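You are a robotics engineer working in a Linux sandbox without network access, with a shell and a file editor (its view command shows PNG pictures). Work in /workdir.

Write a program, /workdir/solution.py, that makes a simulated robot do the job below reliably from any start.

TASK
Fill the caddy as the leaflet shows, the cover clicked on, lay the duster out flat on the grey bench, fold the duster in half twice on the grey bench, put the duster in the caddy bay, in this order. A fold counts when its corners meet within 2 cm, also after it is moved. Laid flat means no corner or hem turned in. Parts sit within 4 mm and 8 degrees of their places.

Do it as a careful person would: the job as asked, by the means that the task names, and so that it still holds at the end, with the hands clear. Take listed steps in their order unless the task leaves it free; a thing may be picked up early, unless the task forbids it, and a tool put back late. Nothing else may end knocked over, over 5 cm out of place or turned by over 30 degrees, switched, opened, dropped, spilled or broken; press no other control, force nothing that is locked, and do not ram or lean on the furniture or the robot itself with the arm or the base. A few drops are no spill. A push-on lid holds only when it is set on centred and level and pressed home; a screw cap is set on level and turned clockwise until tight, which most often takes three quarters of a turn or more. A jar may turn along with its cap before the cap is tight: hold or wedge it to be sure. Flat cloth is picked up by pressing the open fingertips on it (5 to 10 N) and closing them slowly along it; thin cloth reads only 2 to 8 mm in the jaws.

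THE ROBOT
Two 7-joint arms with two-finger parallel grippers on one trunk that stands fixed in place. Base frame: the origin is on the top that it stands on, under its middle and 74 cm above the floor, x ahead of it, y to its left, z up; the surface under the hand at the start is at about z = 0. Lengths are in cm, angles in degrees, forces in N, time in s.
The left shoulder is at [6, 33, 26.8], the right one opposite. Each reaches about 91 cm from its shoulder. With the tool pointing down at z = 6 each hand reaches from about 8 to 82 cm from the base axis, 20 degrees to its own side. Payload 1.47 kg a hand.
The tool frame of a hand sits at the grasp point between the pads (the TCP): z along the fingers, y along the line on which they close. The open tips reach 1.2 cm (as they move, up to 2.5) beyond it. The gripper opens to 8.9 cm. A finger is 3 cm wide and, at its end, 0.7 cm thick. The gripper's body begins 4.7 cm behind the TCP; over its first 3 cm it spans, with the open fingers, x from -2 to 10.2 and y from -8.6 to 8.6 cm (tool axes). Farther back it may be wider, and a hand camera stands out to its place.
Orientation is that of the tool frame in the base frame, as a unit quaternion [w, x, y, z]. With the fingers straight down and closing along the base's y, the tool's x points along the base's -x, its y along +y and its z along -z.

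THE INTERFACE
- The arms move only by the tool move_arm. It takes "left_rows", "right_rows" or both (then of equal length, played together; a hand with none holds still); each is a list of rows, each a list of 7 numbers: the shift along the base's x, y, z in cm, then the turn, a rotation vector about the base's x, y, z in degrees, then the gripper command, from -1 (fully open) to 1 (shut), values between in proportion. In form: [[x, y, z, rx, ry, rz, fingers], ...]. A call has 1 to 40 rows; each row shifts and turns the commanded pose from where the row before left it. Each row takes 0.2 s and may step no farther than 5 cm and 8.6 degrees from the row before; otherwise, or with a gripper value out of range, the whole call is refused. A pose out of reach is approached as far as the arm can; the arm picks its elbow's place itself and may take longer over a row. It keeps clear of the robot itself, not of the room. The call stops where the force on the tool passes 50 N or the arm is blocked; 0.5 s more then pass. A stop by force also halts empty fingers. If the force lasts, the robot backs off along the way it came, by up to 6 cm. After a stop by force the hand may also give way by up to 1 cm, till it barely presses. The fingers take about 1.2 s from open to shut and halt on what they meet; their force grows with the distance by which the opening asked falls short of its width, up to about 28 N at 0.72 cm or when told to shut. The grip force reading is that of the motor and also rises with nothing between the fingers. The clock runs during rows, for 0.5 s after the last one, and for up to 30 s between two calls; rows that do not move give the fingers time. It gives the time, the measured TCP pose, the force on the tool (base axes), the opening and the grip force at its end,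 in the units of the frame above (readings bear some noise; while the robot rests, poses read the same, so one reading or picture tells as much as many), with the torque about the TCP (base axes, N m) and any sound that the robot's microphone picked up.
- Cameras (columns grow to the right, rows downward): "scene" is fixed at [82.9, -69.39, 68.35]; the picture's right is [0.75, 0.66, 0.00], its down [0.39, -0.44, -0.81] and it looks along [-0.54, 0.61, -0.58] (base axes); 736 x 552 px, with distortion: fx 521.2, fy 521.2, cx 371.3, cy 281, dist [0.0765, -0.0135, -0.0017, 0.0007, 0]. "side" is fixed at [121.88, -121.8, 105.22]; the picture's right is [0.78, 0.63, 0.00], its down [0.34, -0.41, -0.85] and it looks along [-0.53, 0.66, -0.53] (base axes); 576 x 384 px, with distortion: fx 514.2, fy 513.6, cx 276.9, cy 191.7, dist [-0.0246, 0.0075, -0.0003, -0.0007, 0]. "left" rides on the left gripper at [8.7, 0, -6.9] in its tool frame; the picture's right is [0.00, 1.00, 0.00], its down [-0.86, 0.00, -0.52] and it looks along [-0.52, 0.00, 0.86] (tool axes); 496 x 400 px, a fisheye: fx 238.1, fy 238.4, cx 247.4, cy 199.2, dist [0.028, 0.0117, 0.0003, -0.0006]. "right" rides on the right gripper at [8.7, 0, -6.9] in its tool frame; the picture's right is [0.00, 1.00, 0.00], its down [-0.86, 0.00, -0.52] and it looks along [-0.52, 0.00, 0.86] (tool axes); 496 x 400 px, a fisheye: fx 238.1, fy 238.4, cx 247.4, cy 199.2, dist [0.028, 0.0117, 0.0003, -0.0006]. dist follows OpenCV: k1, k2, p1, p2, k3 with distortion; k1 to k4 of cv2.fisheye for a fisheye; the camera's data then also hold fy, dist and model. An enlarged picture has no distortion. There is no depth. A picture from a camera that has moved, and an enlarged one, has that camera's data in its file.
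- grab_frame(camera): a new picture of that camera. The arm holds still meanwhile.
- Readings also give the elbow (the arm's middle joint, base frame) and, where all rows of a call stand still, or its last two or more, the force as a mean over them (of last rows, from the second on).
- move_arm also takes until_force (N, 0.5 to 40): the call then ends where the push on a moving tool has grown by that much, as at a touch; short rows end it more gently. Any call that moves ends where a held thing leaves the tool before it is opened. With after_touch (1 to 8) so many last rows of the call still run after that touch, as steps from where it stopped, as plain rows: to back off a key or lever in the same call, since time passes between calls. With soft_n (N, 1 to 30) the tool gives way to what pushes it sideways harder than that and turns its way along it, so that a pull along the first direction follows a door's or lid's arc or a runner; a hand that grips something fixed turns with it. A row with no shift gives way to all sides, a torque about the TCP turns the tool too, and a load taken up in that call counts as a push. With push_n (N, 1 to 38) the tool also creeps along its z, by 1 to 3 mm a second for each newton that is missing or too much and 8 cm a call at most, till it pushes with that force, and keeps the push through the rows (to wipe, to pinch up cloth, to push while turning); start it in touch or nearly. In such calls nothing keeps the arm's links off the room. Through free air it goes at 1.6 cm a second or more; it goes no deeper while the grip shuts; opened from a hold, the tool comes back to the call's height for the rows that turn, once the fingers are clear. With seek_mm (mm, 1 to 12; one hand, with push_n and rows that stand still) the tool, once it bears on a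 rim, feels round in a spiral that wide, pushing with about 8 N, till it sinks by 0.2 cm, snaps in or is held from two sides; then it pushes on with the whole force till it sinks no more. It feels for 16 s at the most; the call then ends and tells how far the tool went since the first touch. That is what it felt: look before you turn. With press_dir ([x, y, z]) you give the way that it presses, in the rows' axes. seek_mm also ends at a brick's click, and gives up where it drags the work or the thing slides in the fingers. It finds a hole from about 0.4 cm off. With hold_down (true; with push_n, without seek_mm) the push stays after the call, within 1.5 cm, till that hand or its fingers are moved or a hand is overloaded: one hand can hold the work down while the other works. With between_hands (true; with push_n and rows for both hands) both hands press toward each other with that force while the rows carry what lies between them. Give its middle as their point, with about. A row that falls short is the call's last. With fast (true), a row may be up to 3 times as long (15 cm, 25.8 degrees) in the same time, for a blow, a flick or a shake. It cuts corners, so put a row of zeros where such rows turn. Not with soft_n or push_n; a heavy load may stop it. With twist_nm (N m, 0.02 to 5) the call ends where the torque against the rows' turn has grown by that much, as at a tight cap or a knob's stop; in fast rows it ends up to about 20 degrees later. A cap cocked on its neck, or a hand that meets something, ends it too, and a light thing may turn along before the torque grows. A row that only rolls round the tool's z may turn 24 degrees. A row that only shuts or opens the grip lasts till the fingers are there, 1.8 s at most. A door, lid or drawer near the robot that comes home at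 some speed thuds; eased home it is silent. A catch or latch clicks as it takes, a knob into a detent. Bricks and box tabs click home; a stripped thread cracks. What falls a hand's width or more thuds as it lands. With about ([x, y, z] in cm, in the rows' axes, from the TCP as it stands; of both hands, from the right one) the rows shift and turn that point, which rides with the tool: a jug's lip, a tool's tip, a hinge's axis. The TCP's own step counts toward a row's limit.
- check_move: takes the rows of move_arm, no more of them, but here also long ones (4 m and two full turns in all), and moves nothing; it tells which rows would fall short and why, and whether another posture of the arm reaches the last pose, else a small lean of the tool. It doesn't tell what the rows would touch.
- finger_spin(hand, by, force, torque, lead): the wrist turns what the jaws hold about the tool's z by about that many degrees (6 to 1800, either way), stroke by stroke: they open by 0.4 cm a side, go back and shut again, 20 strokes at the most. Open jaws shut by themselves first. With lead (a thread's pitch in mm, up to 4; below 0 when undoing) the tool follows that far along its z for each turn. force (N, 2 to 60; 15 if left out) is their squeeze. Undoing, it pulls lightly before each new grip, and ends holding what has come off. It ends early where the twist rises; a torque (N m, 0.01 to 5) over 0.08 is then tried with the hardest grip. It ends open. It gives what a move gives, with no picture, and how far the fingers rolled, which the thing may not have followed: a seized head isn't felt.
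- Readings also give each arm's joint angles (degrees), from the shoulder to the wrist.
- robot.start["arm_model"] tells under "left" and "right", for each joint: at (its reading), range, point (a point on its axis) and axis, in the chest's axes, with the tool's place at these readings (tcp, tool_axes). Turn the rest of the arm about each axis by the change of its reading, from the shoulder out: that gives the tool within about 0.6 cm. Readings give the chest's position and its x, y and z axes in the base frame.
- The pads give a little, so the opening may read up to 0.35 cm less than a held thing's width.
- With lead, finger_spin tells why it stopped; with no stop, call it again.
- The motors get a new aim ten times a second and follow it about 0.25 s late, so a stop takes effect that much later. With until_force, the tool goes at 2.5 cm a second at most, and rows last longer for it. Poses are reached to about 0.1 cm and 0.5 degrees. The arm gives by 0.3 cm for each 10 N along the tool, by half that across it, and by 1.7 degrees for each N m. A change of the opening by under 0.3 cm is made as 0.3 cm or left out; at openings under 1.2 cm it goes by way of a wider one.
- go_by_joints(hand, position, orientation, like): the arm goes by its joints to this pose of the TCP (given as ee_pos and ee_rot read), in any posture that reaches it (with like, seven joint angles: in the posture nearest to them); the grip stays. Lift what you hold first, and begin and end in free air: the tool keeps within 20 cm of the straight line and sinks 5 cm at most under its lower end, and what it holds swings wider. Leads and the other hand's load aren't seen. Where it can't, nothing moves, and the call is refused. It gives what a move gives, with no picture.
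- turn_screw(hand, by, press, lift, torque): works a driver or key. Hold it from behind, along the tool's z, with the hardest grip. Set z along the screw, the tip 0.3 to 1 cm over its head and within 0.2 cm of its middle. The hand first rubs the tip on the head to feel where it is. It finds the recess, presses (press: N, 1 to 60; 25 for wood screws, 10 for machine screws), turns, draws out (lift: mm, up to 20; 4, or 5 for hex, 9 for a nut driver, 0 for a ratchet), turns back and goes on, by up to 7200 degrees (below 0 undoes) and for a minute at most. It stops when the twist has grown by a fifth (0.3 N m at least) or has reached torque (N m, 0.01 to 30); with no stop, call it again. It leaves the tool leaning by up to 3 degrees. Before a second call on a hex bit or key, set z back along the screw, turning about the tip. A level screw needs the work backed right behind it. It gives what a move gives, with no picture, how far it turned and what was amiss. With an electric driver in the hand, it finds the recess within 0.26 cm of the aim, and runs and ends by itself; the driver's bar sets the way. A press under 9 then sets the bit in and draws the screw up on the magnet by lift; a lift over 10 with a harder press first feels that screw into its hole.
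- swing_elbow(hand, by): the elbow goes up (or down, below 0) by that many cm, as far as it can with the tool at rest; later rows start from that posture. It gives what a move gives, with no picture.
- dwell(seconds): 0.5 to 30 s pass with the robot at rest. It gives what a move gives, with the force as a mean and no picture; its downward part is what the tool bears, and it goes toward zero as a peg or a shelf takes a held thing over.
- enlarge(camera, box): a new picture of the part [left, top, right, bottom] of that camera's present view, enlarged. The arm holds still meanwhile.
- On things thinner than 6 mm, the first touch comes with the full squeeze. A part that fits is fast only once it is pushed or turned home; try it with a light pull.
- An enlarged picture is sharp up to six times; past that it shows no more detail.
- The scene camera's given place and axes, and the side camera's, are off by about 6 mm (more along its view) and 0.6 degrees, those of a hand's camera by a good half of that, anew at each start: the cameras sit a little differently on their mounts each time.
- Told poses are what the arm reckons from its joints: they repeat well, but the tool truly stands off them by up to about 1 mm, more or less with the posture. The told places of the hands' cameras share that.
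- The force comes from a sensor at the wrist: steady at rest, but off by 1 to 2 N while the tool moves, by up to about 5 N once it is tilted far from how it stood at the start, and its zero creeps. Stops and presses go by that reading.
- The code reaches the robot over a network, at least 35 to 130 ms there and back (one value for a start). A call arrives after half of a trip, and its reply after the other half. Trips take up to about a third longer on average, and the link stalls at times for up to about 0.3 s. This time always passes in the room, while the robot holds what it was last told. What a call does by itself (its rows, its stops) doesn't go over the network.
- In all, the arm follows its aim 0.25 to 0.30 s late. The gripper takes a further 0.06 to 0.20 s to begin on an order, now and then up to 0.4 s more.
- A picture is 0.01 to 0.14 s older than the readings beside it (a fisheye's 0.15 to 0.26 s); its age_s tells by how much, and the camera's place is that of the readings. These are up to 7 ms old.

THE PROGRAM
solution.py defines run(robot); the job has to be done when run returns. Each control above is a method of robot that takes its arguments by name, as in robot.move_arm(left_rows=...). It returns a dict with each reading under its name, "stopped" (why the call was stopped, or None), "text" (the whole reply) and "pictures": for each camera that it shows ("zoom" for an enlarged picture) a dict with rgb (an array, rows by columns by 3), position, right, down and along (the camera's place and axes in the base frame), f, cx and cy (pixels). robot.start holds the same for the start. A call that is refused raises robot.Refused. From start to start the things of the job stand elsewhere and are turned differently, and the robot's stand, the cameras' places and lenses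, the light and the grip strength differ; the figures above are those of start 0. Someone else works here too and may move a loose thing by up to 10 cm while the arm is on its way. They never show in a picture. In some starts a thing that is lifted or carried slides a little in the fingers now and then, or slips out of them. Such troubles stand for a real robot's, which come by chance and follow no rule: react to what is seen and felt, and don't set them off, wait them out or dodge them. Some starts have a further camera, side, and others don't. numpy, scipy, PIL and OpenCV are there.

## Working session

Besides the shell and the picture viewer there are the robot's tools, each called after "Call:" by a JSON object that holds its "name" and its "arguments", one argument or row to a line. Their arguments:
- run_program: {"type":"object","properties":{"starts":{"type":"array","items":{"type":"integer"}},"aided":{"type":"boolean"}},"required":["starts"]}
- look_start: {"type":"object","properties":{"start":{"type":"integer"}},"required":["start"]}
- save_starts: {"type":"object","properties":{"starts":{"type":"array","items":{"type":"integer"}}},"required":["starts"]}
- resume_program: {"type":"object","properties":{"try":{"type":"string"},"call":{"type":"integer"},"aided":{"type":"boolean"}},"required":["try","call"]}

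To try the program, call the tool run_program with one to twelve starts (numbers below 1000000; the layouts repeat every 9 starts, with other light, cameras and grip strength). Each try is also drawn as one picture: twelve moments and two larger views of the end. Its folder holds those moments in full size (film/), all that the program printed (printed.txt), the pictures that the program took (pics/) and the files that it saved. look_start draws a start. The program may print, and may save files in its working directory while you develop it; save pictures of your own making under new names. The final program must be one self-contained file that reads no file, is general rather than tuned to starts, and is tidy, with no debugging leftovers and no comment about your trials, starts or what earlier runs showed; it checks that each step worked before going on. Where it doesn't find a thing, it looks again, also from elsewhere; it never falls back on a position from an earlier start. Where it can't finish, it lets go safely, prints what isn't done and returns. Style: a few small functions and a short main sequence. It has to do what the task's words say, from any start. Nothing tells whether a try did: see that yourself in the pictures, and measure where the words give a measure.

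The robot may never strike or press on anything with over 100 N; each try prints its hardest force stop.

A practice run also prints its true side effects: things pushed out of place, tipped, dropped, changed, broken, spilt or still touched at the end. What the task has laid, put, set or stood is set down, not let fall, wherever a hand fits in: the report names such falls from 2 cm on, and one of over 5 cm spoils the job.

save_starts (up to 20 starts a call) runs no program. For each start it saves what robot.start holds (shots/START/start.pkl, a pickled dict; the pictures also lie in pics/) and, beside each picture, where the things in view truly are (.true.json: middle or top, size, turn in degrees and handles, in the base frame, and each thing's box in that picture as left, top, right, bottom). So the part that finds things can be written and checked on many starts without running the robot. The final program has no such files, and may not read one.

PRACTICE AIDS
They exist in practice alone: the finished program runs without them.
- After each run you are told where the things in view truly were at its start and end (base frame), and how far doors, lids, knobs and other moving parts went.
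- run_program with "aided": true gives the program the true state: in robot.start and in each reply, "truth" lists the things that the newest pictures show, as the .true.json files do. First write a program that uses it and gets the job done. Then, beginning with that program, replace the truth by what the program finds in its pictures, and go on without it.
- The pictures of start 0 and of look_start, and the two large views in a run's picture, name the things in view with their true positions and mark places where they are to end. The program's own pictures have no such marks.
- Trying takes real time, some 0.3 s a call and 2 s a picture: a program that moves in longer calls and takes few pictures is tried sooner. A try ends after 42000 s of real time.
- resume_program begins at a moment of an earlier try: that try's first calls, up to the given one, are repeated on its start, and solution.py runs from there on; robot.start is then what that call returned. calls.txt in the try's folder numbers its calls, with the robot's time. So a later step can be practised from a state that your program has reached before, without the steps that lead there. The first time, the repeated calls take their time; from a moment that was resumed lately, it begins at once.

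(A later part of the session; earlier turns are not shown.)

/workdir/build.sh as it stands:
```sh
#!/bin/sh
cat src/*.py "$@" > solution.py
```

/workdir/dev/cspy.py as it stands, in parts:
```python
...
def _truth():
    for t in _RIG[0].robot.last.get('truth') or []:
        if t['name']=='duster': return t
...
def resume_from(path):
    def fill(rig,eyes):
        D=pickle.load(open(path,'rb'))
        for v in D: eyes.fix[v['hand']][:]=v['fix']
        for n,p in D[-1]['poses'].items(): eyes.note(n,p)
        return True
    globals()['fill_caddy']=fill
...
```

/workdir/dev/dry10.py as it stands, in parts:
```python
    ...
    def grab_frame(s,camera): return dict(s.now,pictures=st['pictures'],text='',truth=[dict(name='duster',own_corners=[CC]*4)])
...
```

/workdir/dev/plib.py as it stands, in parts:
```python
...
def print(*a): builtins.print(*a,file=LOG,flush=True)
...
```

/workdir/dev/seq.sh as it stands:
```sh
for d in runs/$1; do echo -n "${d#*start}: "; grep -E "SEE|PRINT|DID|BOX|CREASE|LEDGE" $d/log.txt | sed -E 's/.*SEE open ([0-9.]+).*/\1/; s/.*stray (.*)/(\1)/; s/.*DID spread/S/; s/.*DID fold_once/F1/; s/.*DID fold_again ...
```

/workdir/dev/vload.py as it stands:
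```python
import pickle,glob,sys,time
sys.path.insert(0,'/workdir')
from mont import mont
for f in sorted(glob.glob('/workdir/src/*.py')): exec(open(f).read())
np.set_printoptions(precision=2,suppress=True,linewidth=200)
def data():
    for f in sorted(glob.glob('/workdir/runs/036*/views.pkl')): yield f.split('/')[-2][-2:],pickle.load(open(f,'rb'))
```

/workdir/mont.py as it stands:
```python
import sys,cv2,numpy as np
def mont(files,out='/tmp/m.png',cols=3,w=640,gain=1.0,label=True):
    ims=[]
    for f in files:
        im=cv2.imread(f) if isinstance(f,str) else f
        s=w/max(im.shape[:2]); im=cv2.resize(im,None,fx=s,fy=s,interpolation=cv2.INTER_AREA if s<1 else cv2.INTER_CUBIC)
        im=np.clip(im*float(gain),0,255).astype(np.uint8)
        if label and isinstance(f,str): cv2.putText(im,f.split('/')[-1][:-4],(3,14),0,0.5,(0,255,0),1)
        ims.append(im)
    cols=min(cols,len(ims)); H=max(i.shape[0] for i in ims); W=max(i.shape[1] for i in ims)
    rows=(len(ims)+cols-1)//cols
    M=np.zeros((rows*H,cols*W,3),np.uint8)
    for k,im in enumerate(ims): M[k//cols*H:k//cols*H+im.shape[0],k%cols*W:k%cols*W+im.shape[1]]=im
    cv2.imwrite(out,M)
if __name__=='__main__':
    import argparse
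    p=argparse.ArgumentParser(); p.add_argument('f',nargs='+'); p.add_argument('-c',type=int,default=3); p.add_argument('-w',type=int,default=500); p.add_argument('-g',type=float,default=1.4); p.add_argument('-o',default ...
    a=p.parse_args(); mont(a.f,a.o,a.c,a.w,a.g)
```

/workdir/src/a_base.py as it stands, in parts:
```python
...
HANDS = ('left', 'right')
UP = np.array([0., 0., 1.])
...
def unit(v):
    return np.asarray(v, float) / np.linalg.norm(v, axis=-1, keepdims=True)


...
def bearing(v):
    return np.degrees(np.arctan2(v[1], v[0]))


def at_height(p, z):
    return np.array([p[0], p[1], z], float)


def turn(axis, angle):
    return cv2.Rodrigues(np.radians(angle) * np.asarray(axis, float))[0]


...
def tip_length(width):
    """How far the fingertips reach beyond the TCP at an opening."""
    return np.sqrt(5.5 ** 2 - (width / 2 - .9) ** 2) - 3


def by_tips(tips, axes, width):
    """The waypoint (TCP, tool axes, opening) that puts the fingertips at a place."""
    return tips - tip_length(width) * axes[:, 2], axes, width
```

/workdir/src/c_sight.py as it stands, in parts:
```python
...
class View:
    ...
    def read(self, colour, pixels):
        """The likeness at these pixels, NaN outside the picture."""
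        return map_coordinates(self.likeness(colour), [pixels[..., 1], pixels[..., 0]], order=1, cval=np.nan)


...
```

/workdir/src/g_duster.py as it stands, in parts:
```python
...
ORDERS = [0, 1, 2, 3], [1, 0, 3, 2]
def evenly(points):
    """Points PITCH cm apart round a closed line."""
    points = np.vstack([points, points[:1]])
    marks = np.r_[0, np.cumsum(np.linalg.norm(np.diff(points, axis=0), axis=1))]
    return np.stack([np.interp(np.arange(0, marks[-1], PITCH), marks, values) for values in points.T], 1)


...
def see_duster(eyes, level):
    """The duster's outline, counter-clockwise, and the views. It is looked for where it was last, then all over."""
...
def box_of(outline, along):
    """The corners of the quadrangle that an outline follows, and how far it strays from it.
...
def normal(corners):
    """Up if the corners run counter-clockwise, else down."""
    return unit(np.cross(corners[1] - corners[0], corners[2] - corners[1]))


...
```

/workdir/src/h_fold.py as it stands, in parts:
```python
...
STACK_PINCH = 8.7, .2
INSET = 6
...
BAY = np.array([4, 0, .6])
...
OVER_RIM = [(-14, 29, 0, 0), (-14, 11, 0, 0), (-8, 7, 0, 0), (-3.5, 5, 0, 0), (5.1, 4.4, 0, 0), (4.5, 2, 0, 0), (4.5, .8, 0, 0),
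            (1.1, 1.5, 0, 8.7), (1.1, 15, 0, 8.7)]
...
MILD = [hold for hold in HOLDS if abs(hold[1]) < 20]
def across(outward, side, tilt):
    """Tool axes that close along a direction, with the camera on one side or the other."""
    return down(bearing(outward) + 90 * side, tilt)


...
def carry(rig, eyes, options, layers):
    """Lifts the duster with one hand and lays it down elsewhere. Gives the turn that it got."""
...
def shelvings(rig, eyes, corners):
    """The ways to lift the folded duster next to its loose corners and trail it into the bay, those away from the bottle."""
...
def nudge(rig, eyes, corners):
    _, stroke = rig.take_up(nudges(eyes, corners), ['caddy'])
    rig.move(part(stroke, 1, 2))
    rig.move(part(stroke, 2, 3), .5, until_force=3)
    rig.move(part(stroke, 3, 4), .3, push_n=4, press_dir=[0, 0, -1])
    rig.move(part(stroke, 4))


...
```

```bash
cd /workdir; python3 dev/ev4.py '100*' | sed -E 's/  CA/\n CA/g; s/ 3D [0-9.]+//g'; sh dev/seq.sh '100*'; for d in runs/100*; do echo ${d#*start} $(grep LEDGE $d/log.txt | sed -E 's/.*LEDGE//; s/true //'); done
```

```text
247 B 0.5,0.4 F1  0.7,-0.2  0.4,-0.2  F2m  0.4, 0.3|  0.1, 1.6| -0.3,-0.1| MAX 1.7 z0.3,0.8,1.1,2.0 w1.0
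 CA  1.0, 0.7|  0.8, 1.8|  1.2,-0.2| MAX 2.0 z0.9,0.9,1.3,2.3 w2.0 o0.25
 CA  2.4, 0.8|  1.9, 1.2|  2.6, 0.3| MAX 2.6 z0.9,0.9,1.3,2.7 w2.0 o0.24
248 A 0.4,0.4 F1  0.6, 0.5  1.3, 0.4  F2n  0.7, 0.5|  0.4, 1.2| -0.2,-0.5| MAX 1.8 z0.3,0.9,1.3,2.3 w0.9
 CA  0.2, 0.4|  0.3, 0.9| -0.7,-0.6| MAX 1.8 z0.9,1.5,2.0,2.8 w1.9 o0.26
 CA  0.0, 0.0|  0.0, 0.0| -0.4,-0.7| MAX 0.8 z0.9,1.5,2.0,3.7 w1.9 o0.26
249 A 0.5,0.5 F1  0.5, 0.4  0.8, 0.2  F2n  0.5, 0.4| -0.0, 0.9| -0.4,-0.8| MAX 1.7 z0.3,0.9,1.2,2.2 w0.9
 CA  0.4, 0.2|  0.3, 0.9|  0.2,-0.9| MAX 1.8 z0.9,1.4,1.8,2.8 w2.1 o0.27
 CA  0.1, 0.0| -0.2,-0.0|  0.2,-0.9| MAX 1.0 z0.9,1.5,2.0,3.8 w2.1 o0.26
250 A 0.5,0.4 F1  0.6, 0.6  1.1, 0.6  F2n  0.6, 0.6| -0.2, 1.7| -0.8, 0.2| MAX 1.7 z0.3,0.8,1.1,2.3 w1.0
 CA  1.2, 0.3|  0.8, 1.4|  0.1,-0.2| MAX 1.7 z0.9,1.5,1.7,2.7 w1.9 o0.26
 CA  1.1, 0.3| -0.2, 0.1|  0.2,-0.5| MAX 1.3 z0.9,1.6,2.2,3.9 w1.9 o0.26
251 B 0.5,0.4 F1  0.7,-0.5  0.8,-0.5  F2m  0.9, 0.5|  0.5, 1.4|  0.1,-0.1| MAX 1.6 z0.3,0.9,1.5,2.1 w1.1
 CA  0.8, 0.8|  0.5, 1.6|  0.6,-0.6| MAX 2.2 z0.9,1.5,1.9,2.7 w1.9 o0.27
 CA  0.5, 0.4|  0.2, 0.4|  0.7,-0.7| MAX 1.2 z1.0,1.7,2.2,3.6 w1.9 o0.25
252 A 0.5,0.5 F1  0.6, 0.3  0.9, 0.3  F2n  0.6, 0.2| -0.4, 1.9| -0.9, 0.3| MAX 2.0 z0.3,0.9,0.7,2.3 w0.9
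 CA  0.7, 0.4| -0.1, 2.0| -0.9, 0.5| MAX 2.0 z0.9,1.4,0.9,2.7 w1.8 o0.27
 CA  0.5, 0.4| -0.6, 0.8| -0.8, 0.3| MAX 1.3 z0.9,1.4,0.9,3.2 w1.8 o0.25
253 A 0.5,0.5 F1  0.2, 0.4  0.9, 0.3  F2n  0.2, 0.3| -0.1, 0.6| -0.4,-0.9| MAX 1.5 z0.3,0.8,1.4,2.4 w1.1
 CA  0.5, 0.4| -0.0, 0.8|  0.1,-1.0| MAX 1.8 z0.9,1.5,1.9,2.9 w2.2 o0.26
 CA  0.4, 0.0| -0.3,-0.0|  0.3,-0.9| MAX 1.1 z0.9,1.5,2.0,3.7 w2.2 o0.24
254 A 0.4,0.4 F1  0.9, 0.0  0.9, 0.0  F2n  0.8, 0.2|  0.5, 1.1|  0.0,-0.9| MAX 2.1 z0.3,0.8,1.1,2.7 w1.0
 CA  0.9,-0.2|  0.5, 1.0|  0.5,-1.4| MAX 2.4 z0.9,1.4,1.5,3.0 w1.9 o0.26
 CA  0.9,-0.2|  0.2, 0.2|  0.6,-1.1| MAX 1.4 z0.9,1.3,1.5,3.6 w1.9 o0.25
255 B 0.4,0.4 F1  0.6,-0.1  0.7, 0.0  F2m  0.7,-0.0|  0.8,-0.0|  0.8,-1.6| MAX 1.8 z0.3,0.9,2.2,2.3 w0.9
 CA  0.8, 0.2|  1.4, 0.6|  1.3,-1.4| MAX 2.1 z0.9,1.1,1.4,2.2 w2.0 o0.25
 CA  1.4, 0.3|  1.6, 0.4|  2.3,-1.0| MAX 2.5 z0.9,0.9,1.4,2.2 w2.0 o0.25
262 A 0.5,0.4 F1  0.2, 0.3  0.5, 0.3  F2n  0.2, 0.3| -0.2, 0.9| -0.3,-1.0| MAX 1.9 z0.3,0.9,1.3,2.4 w0.9
 CA  0.9, 0.1|  0.6, 0.8|  0.5,-1.0| MAX 1.8 z0.9,1.5,1.9,2.8 w2.0 o0.26
 CA  0.8, 0.0|  0.3, 0.0|  0.7,-1.0| MAX 1.2 z0.9,1.4,1.9,3.5 w2.0 o0.26
263 B 0.4,0.4 F1  0.7,-0.1  1.1, 0.1  F2m  1.1,-0.2|  0.6, 0.8|  0.3,-0.9| MAX 1.8 z0.3,0.7,1.3,2.0 w1.1
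 CA -0.2, 0.7| -0.9, 1.4| -1.1,-0.4| MAX 1.8 z0.9,1.4,1.7,2.7 w2.0 o0.27
 CA -0.2, 0.6| -1.2, 0.5| -0.9,-0.3| MAX 1.3 z0.9,1.3,1.8,3.3 w2.0 o0.26
264 B 0.4,0.5 F1  0.6,-0.3  0.6, 0.0  F2m  0.6,-0.0|  0.0, 1.4| -0.3,-0.1| MAX 1.6 z0.3,0.7,0.9,2.2 w1.0
 CA -0.2, 0.3| -0.4, 1.4| -0.1,-0.7| MAX 2.1 z0.9,1.4,1.4,2.8 w2.2 o0.26
 CA -0.0, 0.1| -1.0, 0.3|  0.3,-0.6| MAX 1.6 z0.9,1.5,1.2,3.1 w2.2 o0.26
247: [the cover has ] 0.29 (12.2) S 0.82 (3.6) S 1.00 (0.4) F1 0.51 (0.8) L0.47 L0.06 F2 0.26 (0.8) c.019 L0.13 P C 0.25 (1.0) c.031 N 0.24 (0.7) 
248: [the eraser has] 0.29 (12.5) S 0.75 (7.5) S 0.79 (1.9) S 1.00 (0.5) F1 0.52 (1.0) L0.17 L0.51 F2 0.27 (0.8) c.020 L1.87 P C 0.26 (1.1) c.025 N 0.26 (0.7) 
249: [the eraser is ] 0.29 (12.2) S 0.76 (3.0) S 0.98 (0.5) F1 0.51 (0.8) L0.18 L0.49 F2 0.27 (0.8) c.015 L1.89 P C 0.27 (0.9) c.028 N 0.26 (0.7) 
250: 0.29 (12.3) S 0.71 (2.9) S 0.92 (1.1) S 1.00 (0.5) F1 0.51 (1.2) L0.19 L0.70 F2 0.28 (1.0) c.015 L1.89 P C 0.26 (1.0) c.026 N 0.26 (0.9) 
251: [the eraser is ] 0.29 (11.6) S 0.60 (4.6) S 0.67 (6.5) S 0.81 (0.4) S 0.75 (3.1) S 0.76 (0.6) S 0.74 (0.5) S 0.74 (0.8) S 1.00 (0.5) F1 0.51 (1.0) L0.66 L0.11 F2 0.27 (0.9) c.013 L1.71 P C 0.27 (1.1) c.026 N 0.25 (1.1) 
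252: 0.29 (12.1) S 0.87 (1.7) S 1.00 (0.4) F1 0.51 (0.8) L0.19 L0.54 F2 0.28 (1.0) c.015 L1.96 P C 0.27 (1.1) c.030 N 0.25 (0.8) 
253: [it slipped out] 0.29 (10.2) S 0.90 (1.7) S 1.00 (0.6) F1 0.52 (0.7) L0.18 L0.45 F2 0.28 (0.6) c.015 L1.74 P C 0.26 (0.8) c.031 N 0.24 (0.7) 
254: [the cover is n] [it slipped out] [the eraser is ] [the eraser is ] [it slipped out] [the eraser nee] 0.29 (11.7) S 0.76 (4.6) S 1.00 (0.6) F1 0.52 (0.7) L0.30 L0.38 F2 0.27 (0.9) c.018 L2.14 P C 0.26 (0.9) c.014 N 0.25 (0.9) 
255: 0.29 (11.9) S 0.65 (12.1) [the pinch miss] 0.66 (12.4) [the pinch miss] 0.66 (14.9) [the pinch miss] 0.66 (13.6) C 0.41 (6.4) [it slipped out] 0.42 (8.9) S 0.36 (7.3) S 0.37 (7.9) C 0.45 (16.4) S 0.88 (8.0) S 1.00 (0.7) F1 0.52 (0.7) L0.35 L0.28 F2 0.26 (0.7) c.017 L1.89 P C 0.25 (0.9) c.025 N 0.25 (0.8) 
262: 0.29 (10.8) S 0.81 (1.6) S 1.00 (0.4) F1 0.51 (0.7) L0.17 L0.44 F2 0.27 (0.6) c.018 L2.13 P C 0.26 (1.1) c.031 N 0.26 (0.6) 
263: 0.29 (12.9) S 0.76 (3.8) S 1.00 (0.7) F1 0.51 (0.9) L0.35 L0.13 F2 0.27 (1.1) c.021 L1.79 P C 0.27 (1.0) c.025 N 0.26 (0.9) 
264: 0.29 (12.0) S 0.66 (3.4) S 0.64 (1.1) S 0.91 (2.1) S 1.00 (0.8) F1 0.52 (0.9) L0.57 L0.15 F2 0.27 (0.9) c.019 L1.98 P C 0.26 (0.8) c.027 N 0.26 (0.9) 
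247 0.47 [0.21 0. ] 0.06 [-0.21 0. ] 0.13 [0.08 0.35 1.67 0. ]
248 0.17 [-0.49 0. ] 0.51 [0.37 0. ] 1.87 [0.53 1.01 1.67 0. ]
249 0.18 [-0.36 0. ] 0.49 [0.21 0. ] 1.89 [0.74 1.08 1.64 0. ]
250 0.19 [-0.59 0. ] 0.70 [0.58 0. ] 1.89 [-0.26 0.3 1.45 0. ]
251 0.66 [0.51 0. ] 0.11 [-0.51 0. ] 1.71 [0.1 0.57 1.49 0. ]
252 0.19 [-0.31 0. ] 0.54 [0.31 0. ] 1.96 [-0.36 1.56 -0.2 0. ]
253 0.18 [-0.41 0. ] 0.45 [0.33 0. ] 1.74 [0.9 1.2 1.5 0. ]
254 0.30 [-0.04 0. ] 0.38 [0.04 0. ] 2.14 [0.92 1.05 2. 0. ]
255 0.35 [0.07 0. ] 0.28 [0. 0.] 1.89 [1.66 1.63 1.62 0. ]
262 0.17 [-0.3 0. ] 0.44 [0.3 0. ] 2.13 [0.99 1.28 1.9 0. ]
263 0.35 [0.1 0. ] 0.13 [0.14 0. ] 1.79 [0.96 0.67 1.72 0. ]
264 0.57 [0.26 0. ] 0.15 [0.02 0. ] 1.98 [0.11 0.05 1.51 0. ]
```

```bash
cd /workdir; cat > dev/nu.py <<'EOF'
# per nudge: corner positions in bay frame (u,v from bay centre), before and after, bottom layer first
exec(open('/workdir/dev/vload.py').read())
for d in sum((sorted(glob.glob('/workdir/runs/'+g)) for g in sys.argv[1].split(',')),[]):
  E=pickle.load(open(d+'/events.pkl','rb')); P=pickle.load(open(d+'/views.pkl','rb'))[-1]['poses']; p,A=P['caddy']; B=p+A@BAY
  j=max(i for i,e in enumerate(E) if e['kind']=='pinch' and e['layers']==4); e=E[j]; (h,path),=e['stroke'].items()
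  c0=np.array(e['truth']['own_corners']); o=np.argsort(c0[:,2]); R=E[j+1]['r']; u0=-unit(at_height(path[3][0]-path[2][0],0)); u=R@u0
  u=max([A[:,0],-A[:,0],A[:,1],-A[:,1]],key=lambda a:a@u); S=[x for x in E[j:] if x['kind']=='see']
  c1,c2=(np.array(s['truth']['own_corners'])[o]-B for s in S[:2]); v=np.cross(u,UP); m=np.sign(c1[0]@v); v*=m
  tips=path[2][0]+tip_length(path[2][2])*path[2][1][:,2]+u0*path[2][2]/2
  co=box_of(evenly(S[0]['outline'][ConvexHull(S[0]['outline'][:,:2]).vertices]),u)[0]
  print(d[-3:],'nm'[int(m<0)],'u%4.0f'%bearing(u@A),'cam%2.0f tilt%3.0f'%((R@path[2][1][:,0])@v,np.degrees(np.arcsin(-(R@path[2][1][:,2])@v))),'bite',((c0[o]-tips)@u0).round(1),'tw%3.0f'%((bearing(co[0]+co[1]-co[2]-co[3])-bearing(u)+180)%360-180),'u',(c1@u).round(1),'du',((c2-c1)@u).round(1),'dv',((c2-c1)@v).round(1),'top %.1f'%S[0]['truth']['top_z'])
EOF
python3 dev/nu.py '100*,099*,092*'
```

```text
247 m u 180 cam 1 tilt  0 bite [0.2 0.6 0.3 0.1] tw -2 u [5.4 6.5 6.4 6.6] du [1.3 2.7 2.3 2.7] dv [3.5 3.5 2.8 3.9] top 4.5
248 n u  90 cam-1 tilt  0 bite [-0.3  0.3  0.  -0.5] tw  7 u [7.9 8.1 8.2 7.2] du [1.  0.8 0.7 1.3] dv [4.5 4.1 3.6 4.4] top 3.8
249 n u  90 cam-1 tilt  0 bite [ 0.1  0.6  0.2 -0.1] tw  1 u [7.1 7.5 7.4 7.3] du [1.7 1.4 1.2 1.7] dv [3.6 3.4 2.7 3.6] top 3.9
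250 n u  90 cam-1 tilt  0 bite [ 0.2  0.8  0.1 -0.6] tw  2 u [6.6 7.8 7.5 6.7] du [1.5 1.4 0.4 1.6] dv [4.1 4.1 2.9 3.8] top 3.6
251 m u 180 cam-1 tilt  0 bite [-0.6  0.2  0.1 -0.1] tw -1 u [6.7 7.5 7.3 7.4] du [1.7 1.4 1.4 1.8] dv [4.  3.7 2.8 3.9] top 3.7
252 n u  90 cam 1 tilt  0 bite [ 0.  -0.3  0.5 -0.8] tw  0 u [7.  7.1 7.7 6.2] du [1.6 1.1 1.4 1.6] dv [3.8 2.7 3.9 3.6] top 4.1
253 n u  90 cam-1 tilt  0 bite [ 0.2  0.3  0.1 -0. ] tw  3 u [7.1 7.6 7.1 7.2] du [1.5 1.4 1.2 1.7] dv [3.9 3.5 3.1 4. ] top 4.1
254 n u -90 cam 1 tilt  0 bite [-0.3  0.4  0.3 -0.3] tw  2 u [7.3 8.3 7.9 7.7] du [0.5 0.4 0.1 0.7] dv [3.4 3.3 2.6 3.7] top 4.1
255 m u -90 cam 1 tilt  0 bite [-0.7 -0.1  0.2  0.3] tw -2 u [5.5 6.3 7.  6.7] du [1.6 2.2 1.8 2.6] dv [3.2 3.3 3.  3.6] top 4.2
262 n u  90 cam-1 tilt  0 bite [0.4 0.6 0.2 0. ] tw  1 u [7.  7.9 7.6 7.5] du [1.3 1.2 1.  1.5] dv [3.7 3.6 2.9 3.7] top 4.3
263 m u -90 cam 1 tilt  0 bite [-0.5  0.5 -0.  -0.1] tw -3 u [7.4 7.2 6.6 6.2] du [1.8 1.8 1.4 2. ] dv [3.5 3.3 2.6 3.5] top 3.7
264 m u -90 cam 1 tilt  0 bite [ 0.1  0.6  0.3 -0. ] tw  0 u [7.1 7.  6.9 7. ] du [1.8 2.  1.1 2.2] dv [3.7 3.6 2.7 3.8] top 3.6
225 n u-180 cam-1 tilt  0 bite [-0.4  0.3 -0.8 -0.8] tw  3 u [7.  6.8 6.5 6.2] du [2.1 2.1 1.7 2.3] dv [4.  4.  3.2 3.9] top 3.9
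226 n u 180 cam-1 tilt  0 bite [-0.3  0.2 -0.  -0.2] tw  3 u [6.  7.  7.3 7. ] du [1.6 1.8 1.6 2. ] dv [4.  3.4 3.4 4.3] top 4.0
227 n u -90 cam-1 tilt  0 bite [-0.7 -0.  -0.3 -0.7] tw  2 u [6.2 6.6 7.2 7. ] du [1.4 1.3 1.2 1.6] dv [3.5 3.4 3.2 3.9] top 3.8
228 n u -90 cam-1 tilt  0 bite [-0.5  0.4 -0.  -0.3] tw  6 u [7.6 7.7 7.4 7.5] du [1.3 1.3 0.5 1.4] dv [4.2 4.2 3.1 4.3] top 3.6
229 n u-180 cam-1 tilt  0 bite [-0.   0.3  0.1 -0.4] tw  0 u [7.1 7.3 7.3 7.4] du [1.6 1.6 1.4 1.7] dv [3.1 2.9 2.4 3.3] top 4.1
230 n u 180 cam-1 tilt  0 bite [-0.2  0.1  0.1  0.2] tw  2 u [7.5 7.9 8.1 8. ] du [0.9 0.9 0.8 1. ] dv [4.1 3.6 3.3 4.1] top 3.8
231 n u 180 cam-1 tilt  0 bite [-1.1 -0.2 -0.7  0.1] tw  5 u [6.1 7.5 7.9 8.5] du [0.1 0.2 0.1 0.6] dv [4.2 4.8 3.9 5. ] top 4.3
233 n u  90 cam 1 tilt  0 bite [-0.2  0.3 -0.  -0.6] tw  2 u [6.1 7.6 7.4 6.1] du [1.5 1.4 1.2 1.7] dv [4.1 4.2 3.7 4. ] top 3.6
236 n u -90 cam-1 tilt  0 bite [-0.6  0.4  0.2 -0.4] tw  4 u [7.1 7.6 7.6 7.4] du [1.7 1.3 1.  1.7] dv [3.6 3.1 3.3 3.8] top 3.6
237 n u -90 cam 1 tilt  0 bite [-1.1 -0.5 -0.5 -0. ] tw  9 u [6.6 7.4 7.  7.9] du [0.9 1.  1.3 1.3] dv [4.3 3.5 4.2 4.5] top 3.8
245 n u -90 cam-1 tilt  0 bite [-2.2  0.  -0.1 -0.9] tw -5 u [4.9 6.  6.4 5.3] du [2.3 2.  1.9 2.5] dv [3.4 3.1 2.7 3.9] top 4.1
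246 n u -90 cam-1 tilt-12 bite [-0.2  0.9  0.2 -0.5] tw  5 u [7.4 7.3 7.1 7. ] du [2.  1.5 1.4 2. ] dv [4.3 3.9 3.5 4.2] top 3.5
213 n u-180 cam-1 tilt  0 bite [-0.4  0.1  0.3  0.2] tw  0 u [6.8 7.5 7.9 7.8] du [0.9 0.9 0.8 1.1] dv [3.4 3.2 3.1 3.7] top 4.0
214 n u-180 cam-1 tilt  0 bite [ 0.3  0.3  0.3 -0.4] tw  3 u [7.5 7.8 8.1 7.6] du [0.8 0.8 0.6 0.8] dv [3.7 3.5 3.  3.8] top 4.2
215 n u  90 cam 1 tilt  0 bite [-0.1  0.2  0.   0.1] tw  3 u [6.5 6.8 6.5 6.5] du [2.2 2.1 2.  2.9] dv [3.4 3.3 2.7 3.5] top 4.4
216 n u  90 cam 1 tilt  0 bite [-0.2  0.7  0.2  0.1] tw  1 u [6.7 7.5 6.7 6.8] du [1.6 1.8 1.9 2.1] dv [3.7 4.4 4.3 4.3] top 4.1
217 n u  90 cam-1 tilt  0 bite [ 0.1  0.7  0.3 -0.7] tw 12 u [6.9 6.7 7.9 7.3] du [0.9 1.  1.6 1.9] dv [3.9 3.9 4.2 4.6] top 4.7
218 n u -90 cam 1 tilt  0 bite [-0.3  0.5 -0.2  0. ] tw  2 u [6.3 7.5 7.1 7.3] du [1.6 1.6 1.5 1.7] dv [3.5 3.6 2.8 3.7] top 5.0
219 n u -90 cam 1 tilt  0 bite [0.6 1.1 0.4 0.2] tw  8 u [7.1 7.3 7.1 6.9] du [2.2 2.  1.4 3. ] dv [3.8 3.8 3.2 3.8] top 4.0
220 n u-180 cam-1 tilt  0 bite [ 0.2 -0.3  0.5 -0.5] tw  5 u [6.7 7.1 7.5 6.6] du [1.6 1.3 1.5 1.7] dv [4.  3.4 4.1 4. ] top 4.3
221 n u-180 cam-1 tilt  0 bite [-0.1  0.5 -0.1  0.1] tw  5 u [8.3 8.2 8.  8. ] du [0.8 0.9 0.7 0.9] dv [4.5 4.3 3.5 4.2] top 3.8
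222 n u  90 cam 1 tilt  0 bite [-0.3  0.   0.1 -0.2] tw  0 u [6.6 7.  7.  6.5] du [2.2 2.1 1.6 2.4] dv [3.8 3.6 2.8 3.7] top 3.7
223 n u 180 cam-1 tilt  0 bite [-0.2  0.5 -0.2 -0.5] tw  2 u [7.3 7.1 7.2 7.2] du [1.6 1.7 1.4 1.8] dv [4.4 4.1 3.3 4. ] top 3.7
224 n u  90 cam 1 tilt  0 bite [0.1 0.1 0.2 0. ] tw  2 u [7.  7.3 7.5 7.3] du [1.6 1.4 1.1 1.8] dv [4.2 4.1 3.4 4.2] top 4.2
```

```bash
cd /workdir && cat dev/s19.py; for s in 247 255; do grep -nE "DID|LEDGE|SEE" runs/100_start$s/log.txt | tail -8 | cut -c1-150; done; tail -n 30 runs/100_start247/calls.txt | cut -c1-100 | head -8; cat dev/f1v.py; python3 dev/f1v.py '100*' 4 4 400
```

```text
# ---- study: fold 2 pinch variants from a once-folded state; each run takes the next line of q.txt (first line: first run number)
import glob as _g
_Q=open('/workdir/q.txt').read().strip().split('\n')
_K=max(int(d.split('/')[-1][:3]) for d in _g.glob('/workdir/runs/[0-9]*'))-int(_Q[0])
V=dict(w=4.5,b=.9,force=10,k=0); V.update(eval('dict(%s)'%_Q[1+min(max(_K,0),len(_Q)-2)]))
resume_from('/workdir/runs/%s/views.pkl'%V['run']); DOUBLE_PINCH=V['w'],V['b']
def _corners(rig):
    for cam in ('scene',*HANDS):
        rig.robot.grab_frame(camera=cam)
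        if _truth(): return np.array(_truth()['own_corners'])
def tend_duster(rig,eyes,folds):
    E=pickle.load(open('/workdir/runs/%s/events.pkl'%V['run'],'rb')); e,see=[(e,x) for e,x in zip(E,E[1:]) if e['kind']=='lay' and len(e['stroke'])==2][V['k']]
    u=e['r']; v=np.cross(u,UP); C=box_of(see['outline'],u)[0]; c=np.array(see['truth']['own_corners']); o=np.argsort(-c@v); R,L=(x[np.argsort(c[x,2])] for x in (o[:2],o[2:])); order=[*R,*L[::-1]]
    _,st=rig.take_up(second_folds(np.roll(C,1,0))); h,=st
    rig.move(part(st,1,2)); rub(rig,part(st,2),V['force']); w=rig.width(h); rig.move(part(st,3,4)); snap(rig,'up',[h]); rig.move(part(st,4,-3),1.5); snap(rig,'end',[h]); w2=rig.width(h); lay(rig,part(st,-3)); c=_corners(rig)
    print(V,'w',w,w2,' '.join('%4.1f,%4.1f|'%((c[k]-c[order[0]])@u,(c[k]-c[order[0]])@v) for k in order[1:]),'MAX %.1f'%np.linalg.norm(c[:,None,:2]-c[:,:2],axis=2).max(),c[order,2])
    return True
147:[846 #378] DID fold_again
149:[879 #392] SEE open 0.26 top 3.1 [[33.6,-14.2,2.0],[33.3,-14.3,0.3],[32.9,-14.6,0.8],[33.2,-15.9,1.1]] d [0.3 0.5 0.8 1.3 1.6 1.7]
152:[880 #394] LEDGE 0.13 true [0.08 0.35 1.67 0.  ]
156:[918 #412] DID pat
165:[963 #431] DID carry
166:[977 #439] SEE open 0.25 top 4.5 [[42.0,32.4,2.3],[42.3,33.6,0.9],[42.9,32.5,0.9],[44.0,32.6,1.3]] d [0.9 1.1 1.2 1.3 2.  2. ]
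172:[993 #445] DID nudge
173:[1003 #452] SEE open 0.24 top 4.1 [[45.9,29.7,2.7],[45.8,32.3,0.9],[46.4,29.8,0.9],[46.8,30.3,1.3]] d [0.5 0.6 1.1 2.2 2.6 2.6]
352:[1471 #612] DID fold_again
354:[1490 #621] SEE open 0.26 top 3.0 [[25.1,0.5,2.3],[24.5,-1.2,0.3],[24.0,-0.7,0.9],[23.9,-0.6,2.2]] d [0.1 0.7 0.8 1.6 1.6 1.8]
357:[1498 #625] LEDGE 1.89 true [1.66 1.63 1.62 0.  ]
361:[1522 #636] DID pat
374:[1571 #654] DID carry
375:[1582 #662] SEE open 0.25 top 4.2 [[71.8,30.3,2.2],[72.0,32.2,0.9],[72.7,31.8,1.1],[73.4,31.6,1.4]] d [0.7 0.8 1.5 1.7 1.9 2.1]
381:[1596 #668] DID nudge
382:[1607 #675] SEE open 0.25 top 3.9 [[76.2,31.0,2.2],[75.4,33.4,0.9],[76.6,32.6,0.9],[76.8,32.5,1.4]] d [0.2 1.4 1.6 1.6 1.7 2.5]
423 945.0 s move_arm
424 948.2 s move_arm
425 949.9 s move_arm
426 951.3 s move_arm
427 953.1 s move_arm
428 954.2 s move_arm
429 955.3 s move_arm
430 961.7 s move_arm
# python3 dev/f1v.py GLOBS KIND [cols w] : rectified views after each F1 (KIND 1), F2 (2) or carry (4)
exec(open('/workdir/dev/vload.py').read())
ims=[]; K=int(sys.argv[2])
for d in sum((sorted(glob.glob('/workdir/runs/'+g)) for g in sys.argv[1].split(',')),[]):
  D=pickle.load(open(d+'/views.pkl','rb')); E=pickle.load(open(d+'/events.pkl','rb'))
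  for j,e in enumerate(E):
    if e['kind']!='lay' or [x for x in E[:j] if x['kind']=='pinch'][-1]['layers']!=K or (K==1 and len(e['stroke'])==1): continue
    i=next((i for i,v in enumerate(D) if 'outline' in v and v['n']>e['n']),None)
    if i is None: continue
    v=min(D[i-2:i+1],key=lambda v:v['pic']['along'][2]) if len(sys.argv)<6 else D[i-int(sys.argv[5])]
    V=View(v['pic'],v['hand'],v['fix']); o=D[i]['outline']; c=middle(o); u=[x['r'] for x in E[:j+1] if x['kind']=='lay' and len(x['stroke'])==2][-1] if K<4 else heading(180); w=np.cross(u,UP); H,W=(10,18) if K==1 else (11,11)
    G=c+.8*UP+np.arange(-H,H,.07)[:,None,None]*u-np.arange(-W,W,.07)[None,:,None]*w; P=V.project(G).astype(np.float32)
    im=np.clip(cv2.remap(V.rgb,P[...,0],P[...,1],cv2.INTER_CUBIC)[...,::-1]*(135/np.median(V.rgb)),0,255).astype(np.uint8).copy()
    px=lambda q:(int((W-(q-c)@w)/.07),int((H+(q-c)@u)/.07))
    for t in D[i]['truth'] or []:
        if t['name']=='duster':
            for k,q in enumerate(t['own_corners']): cv2.circle(im,px(np.array(q)),3,(0,0,255),-1); cv2.putText(im,'%d:%.1f'%(k,q[2]),px(np.array(q)),0,.45,(200,0,0),1)
    cv2.putText(im,d[-3:]+' '+str(*e['par'].values())+' %.0f'%bearing(u),(5,15),0,.5,(0,255,0)); ims.append(im)
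mont(ims,cols=min(len(ims),int(sys.argv[3]) if len(sys.argv)>3 else 3),w=int(sys.argv[4]) if len(sys.argv)>4 else 460)
```

View /tmp/m.png

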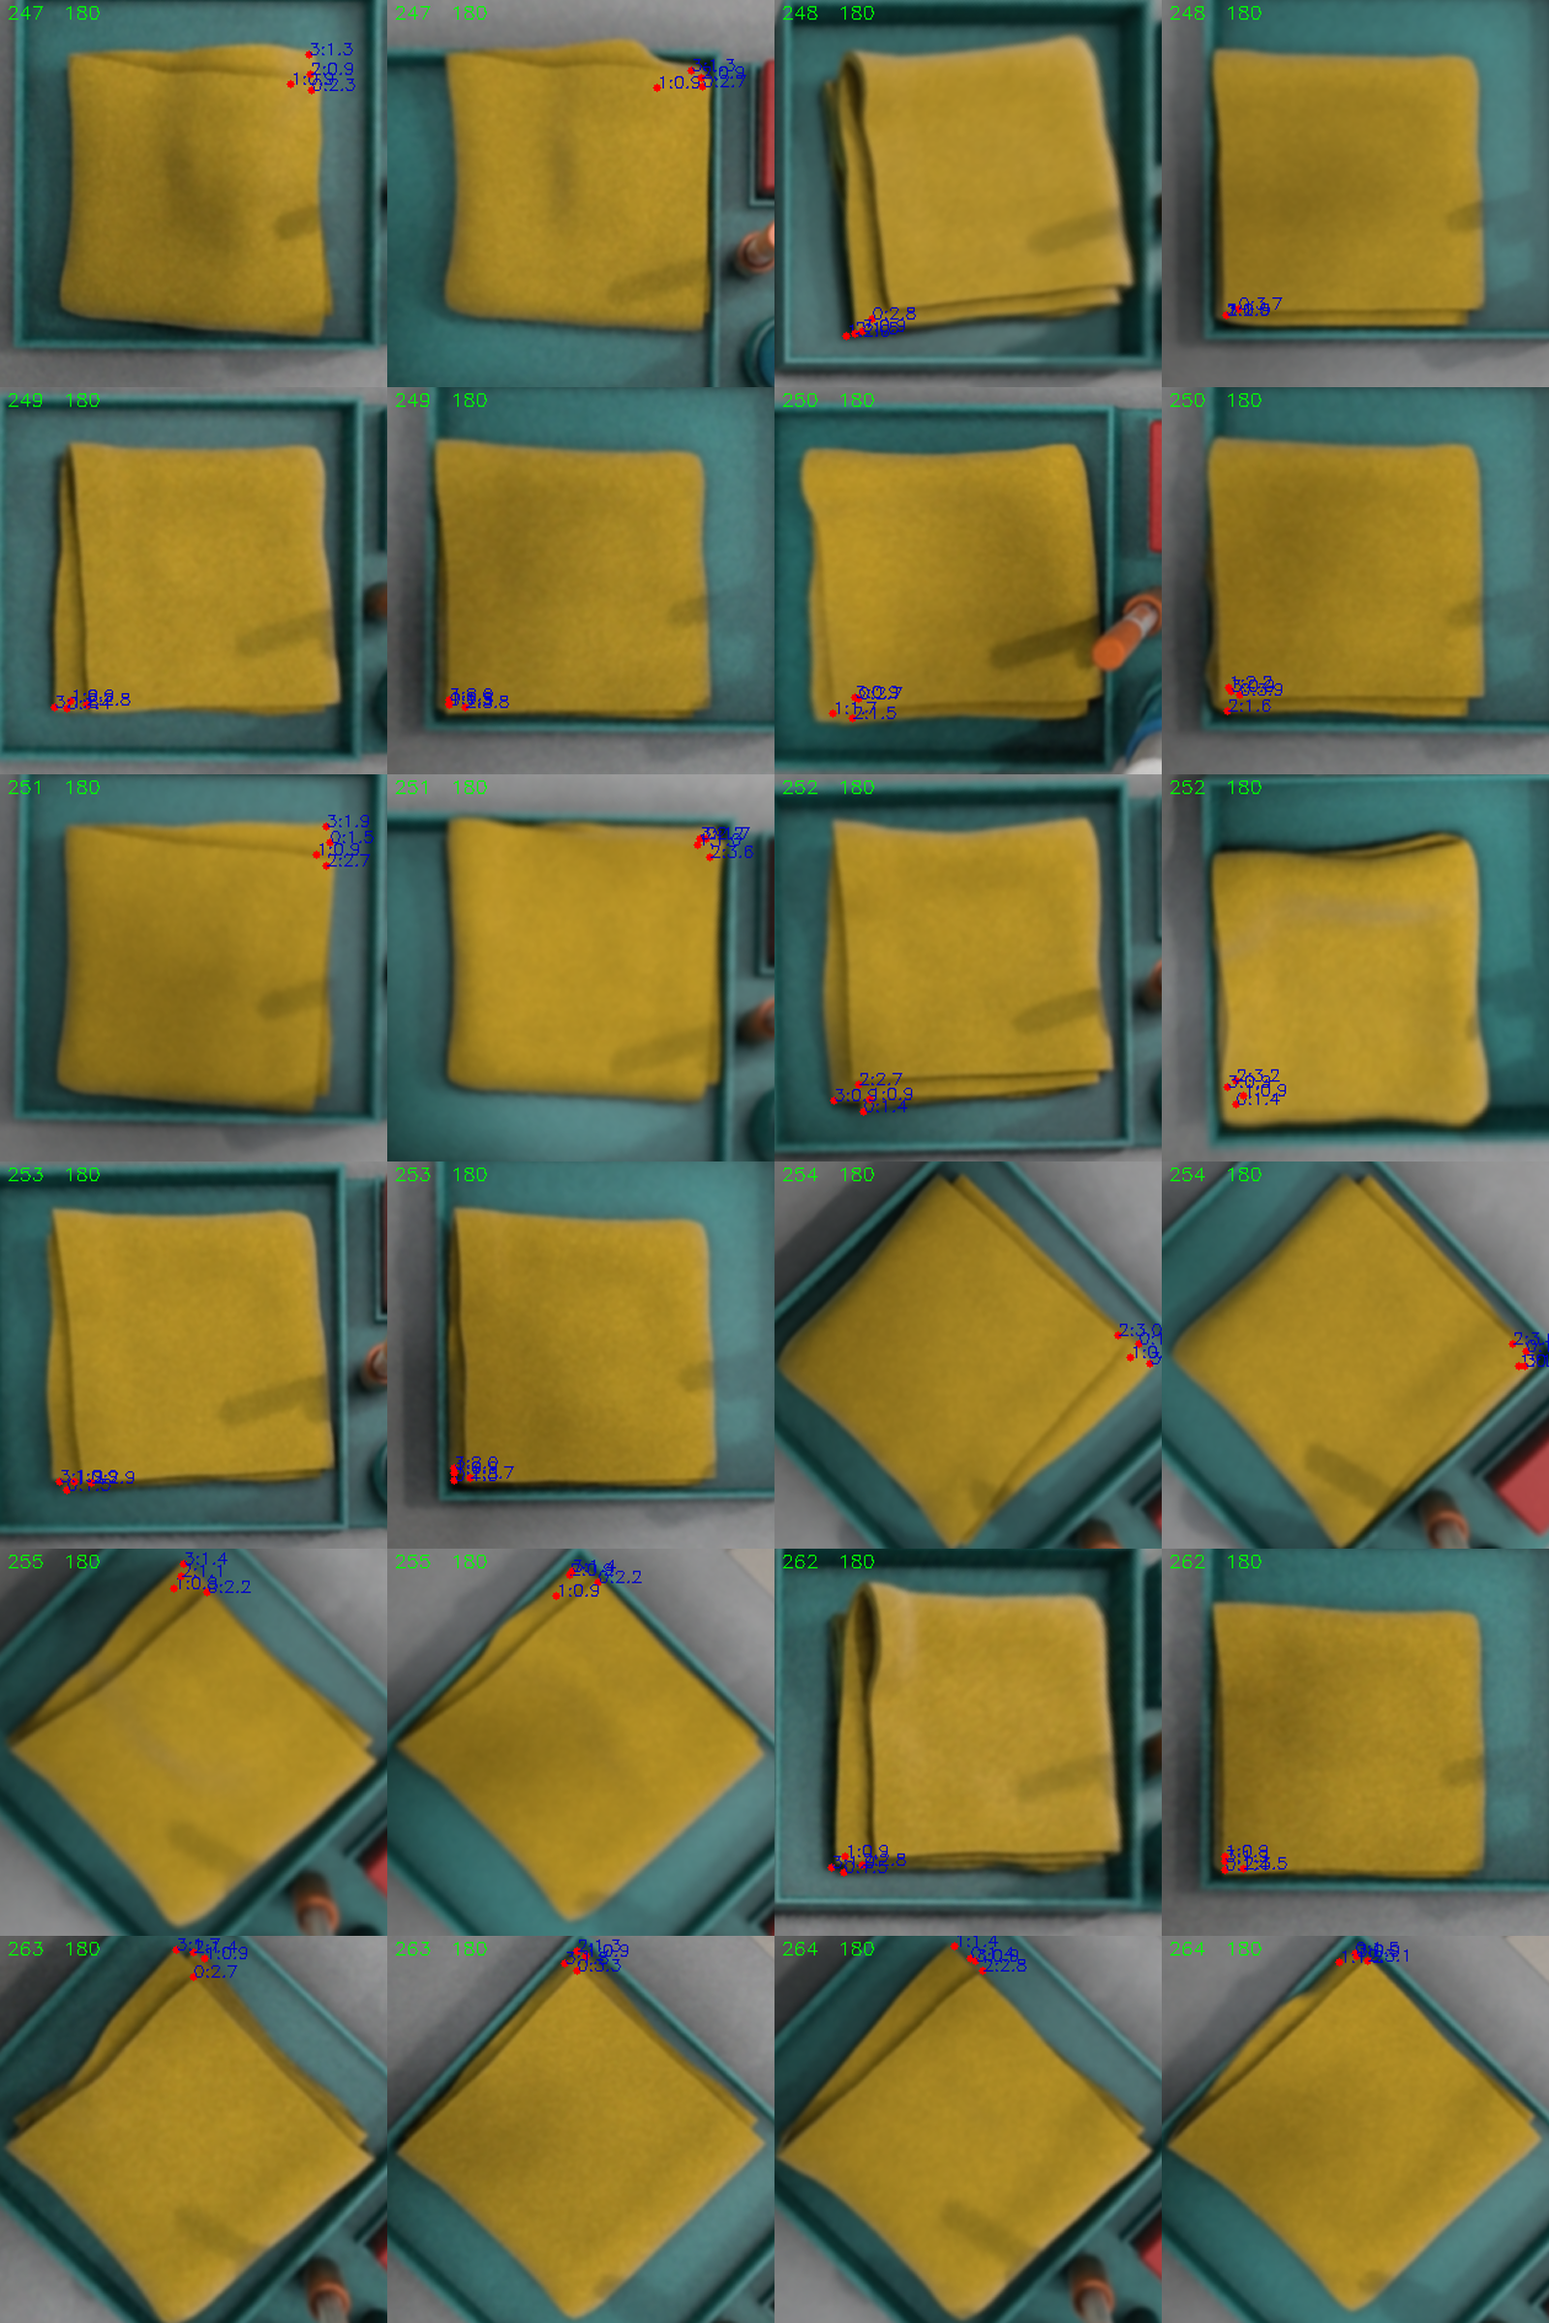

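```bash
cd /workdir && cat > dev/s22.py <<'EOF'

# ---- study: carry / nudge variants from a twice-folded state; each run takes the next line of q.txt (first line: first run number)
import glob as _g
_Q=open('/workdir/q.txt').read().strip().split('\n')
_K=max(int(d.split('/')[-1][:3]) for d in _g.glob('/workdir/runs/[0-9]*'))-int(_Q[0])
V=dict(du=None,ov=1.3,iu=4.8,iv=4.8,w=5,force=4,carry=0,bite=.2,inset=6,snap=0,first=0); V.update(eval('dict(%s)'%_Q[1+min(max(_K,0),len(_Q)-2)]))
resume_from('/workdir/runs/%s/views.pkl'%V['run']); STACK_PINCH=8.7,V['bite']; INSET=V['inset']; OVER_RIM=V.get('rim',OVER_RIM)
def _corners(rig):
    for cam in ('scene',*HANDS):
        rig.robot.grab_frame(camera=cam)
        if _truth(): return np.array(_truth()['own_corners'])
def make_room(*a): return True
def nudges(eyes, corners):
    p, axes = eyes.poses['caddy']
    hems = unit(corners[0] + corners[1] - corners[2] - corners[3])
    twist = turn(UP, (bearing(axes[:, 0]) - bearing(hems) + 45) % 90 - 45)
    sides = np.array([hems, np.cross(hems, normal(corners))])
    start = corners[0] - (V['iu'], V['iv']) @ sides; B=at_height(p + axes @ BAY, 0)
    eu=9.1-V['iu'] if V['du'] is None else (start-B)@twist@hems+V['du']
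    end = B + twist @ ((eu,9.4+V['ov']-V['iv']) @ sides)
    for hand, hold in product(HANDS, MILD):
        axes = across(hems, *hold)
        yield abs(hold[1]) / 12, {hand: [by_tips(start + z * UP, axes, V['w']) for z in (18, 6, 1.5)] + [by_tips(end + z * UP, twist @ axes, V['w']) for z in (2.7, 18)]}
def tend_duster(rig,eyes,folds):
    E=pickle.load(open('/workdir/runs/%s/events.pkl'%V['run'],'rb'))
    j=max(i for i,e in enumerate(E) if e['kind']=='pinch' and e['layers']==4); o=np.argsort(np.array(E[j]['truth']['own_corners'])[:,2])
    u=[e['r'] for e in E[:j] if e['kind']=='lay' and len(e['stroke'])==2][-1]; order=([ORDERS[0]]+[e['order'] for e in E[:j] if 'order' in e])[-1]
    box=lambda ol:box_of(evenly(ol[ConvexHull(ol[:,:2]).vertices]),u)[0][order]
    def show(tag):
        c=_corners(rig)[o]; v=np.cross(u,UP)*(1-2*order[0]); p,A=eyes.poses['caddy']
        print(tag,'at %.1f,%.1f '%tuple((c[0]-p-A@BAY)@x for x in (u,v)),' '.join('%4.1f,%4.1f|'%((x-c[0])@u,(x-c[0])@v) for x in c[1:]),'MAX %.1f'%np.linalg.norm(c[:,None,:2]-c[:,:2],axis=2).max(),c[:,2],'top',_truth()['top_z'])
    print(_Q[1+min(max(_K,0),len(_Q)-2)])
    if V['carry']:
        u=carry(rig,eyes,shelvings(rig,eyes,box([e for e in E[:j] if e['kind']=='see'][-1]['outline'])),4)@u; show('CA'); ol=see_duster(eyes,1.8)[0]
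    else: u=E[j+1]['r']@u; ol=E[j+2]['outline']
    nudge(rig,eyes,box(ol)); show('NU')
    return True
EOF
cat > q.txt <<'EOF'
101
run='100_start247',du=-1
run='100_start247',du=0
run='100_start247',du=None,iu=3.6,iv=3.3,w=3
run='100_start247',du=0,ov=.8
EOF
./build.sh dev/spy.py dev/cspy.py dev/s22.py
```

```text
(no output)
```

Call:
{"name": "resume_program", "arguments": {
  "try": "100_start247",
  "call": 431,
  "aided": true
}}

```text
start 247: the program ran to its end; ended at 977 s after 10 calls; force stops 0; side effects: none; picture: runs/101_start247/film.png
truly, at the start (base frame, cm): pump bottle middle [30.5, -35.4, 6.6], turned 86.0 degrees; slim black marker middle [31.3, -23.5, 6.9], turned 86.0 degrees; slim orange marker middle [30.9, -28.9, 6.9], turned 86.0 degrees; red eraser middle [41.1, -27.1, 2.5], turned 86.0 degrees; pump cover middle [40.4, -37.1, 2.6], turned 86.0 degrees; duster middle [27.4, 2.8, 2.0], its own corners [[36.1, 7.5, 0.3], [35.7, -2.5, 0.4], [17.6, -3.1, 0.3], [26.1, 14.9, 0.6]], 29% lying open; grey bench top [12.6, -2.0, 0.0], turned -90.0 degrees; caddy bay top [37.6, 39.0, 0.6], turned 90.0 degrees; small parts board middle [35.8, -30.8, 1.9], turned 86.0 degrees; cleaning caddy middle [37.6, 35.0, 2.0], turned 90.0 degrees
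truly, at the end (base frame, cm): pump bottle middle [30.7, 25.1, 6.3], turned 100.0 degrees; slim black marker middle [36.2, 22.8, 6.2], turned 85.0 degrees; slim orange marker middle [36.3, 27.1, 6.2], turned 74.0 degrees; red eraser middle [43.1, 25.0, 2.2], turned -1.0 degrees; pump cover middle [30.7, 25.1, 10.8], turned 87.0 degrees; duster middle [40.1, 39.6, 2.1], its own corners [[46.1, 32.9, 3.3], [46.1, 35.9, 0.9], [46.8, 33.2, 0.9], [46.9, 33.0, 1.4]], 25% lying open; grey bench top [12.6, -2.0, 0.0], turned -90.0 degrees; caddy bay top [37.6, 39.1, 0.6], turned 90.0 degrees; cleaning caddy middle [37.5, 35.1, 2.0], turned 90.0 degrees; board eraser middle [68.0, 64.6, 25.9], turned 0.0 degrees
run='100_start247',du=-1
NU at 2.4,8.7   2.6, 0.9|  2.8, 1.1|  3.0, 0.3| MAX 3.0 [0.9 0.9 1.4 3.3] top 4.3
```

```bash
cd /workdir && sed -i "s/axes = across(hems, \*hold)/axes = across(sides[V['first']], *hold)/" dev/s22.py && cat > q.txt <<'EOF'
102
run='100_start247',du=None,iu=3.2,iv=4.8,w=2.5
run='100_start247',du=None,iu=2.3,iv=6,w=6,first=1
run='100_start247',du=0,iu=2.3,iv=6,w=6,first=1,ov=1
EOF
./build.sh dev/spy.py dev/cspy.py dev/s22.py
```

```text
(no output)
```

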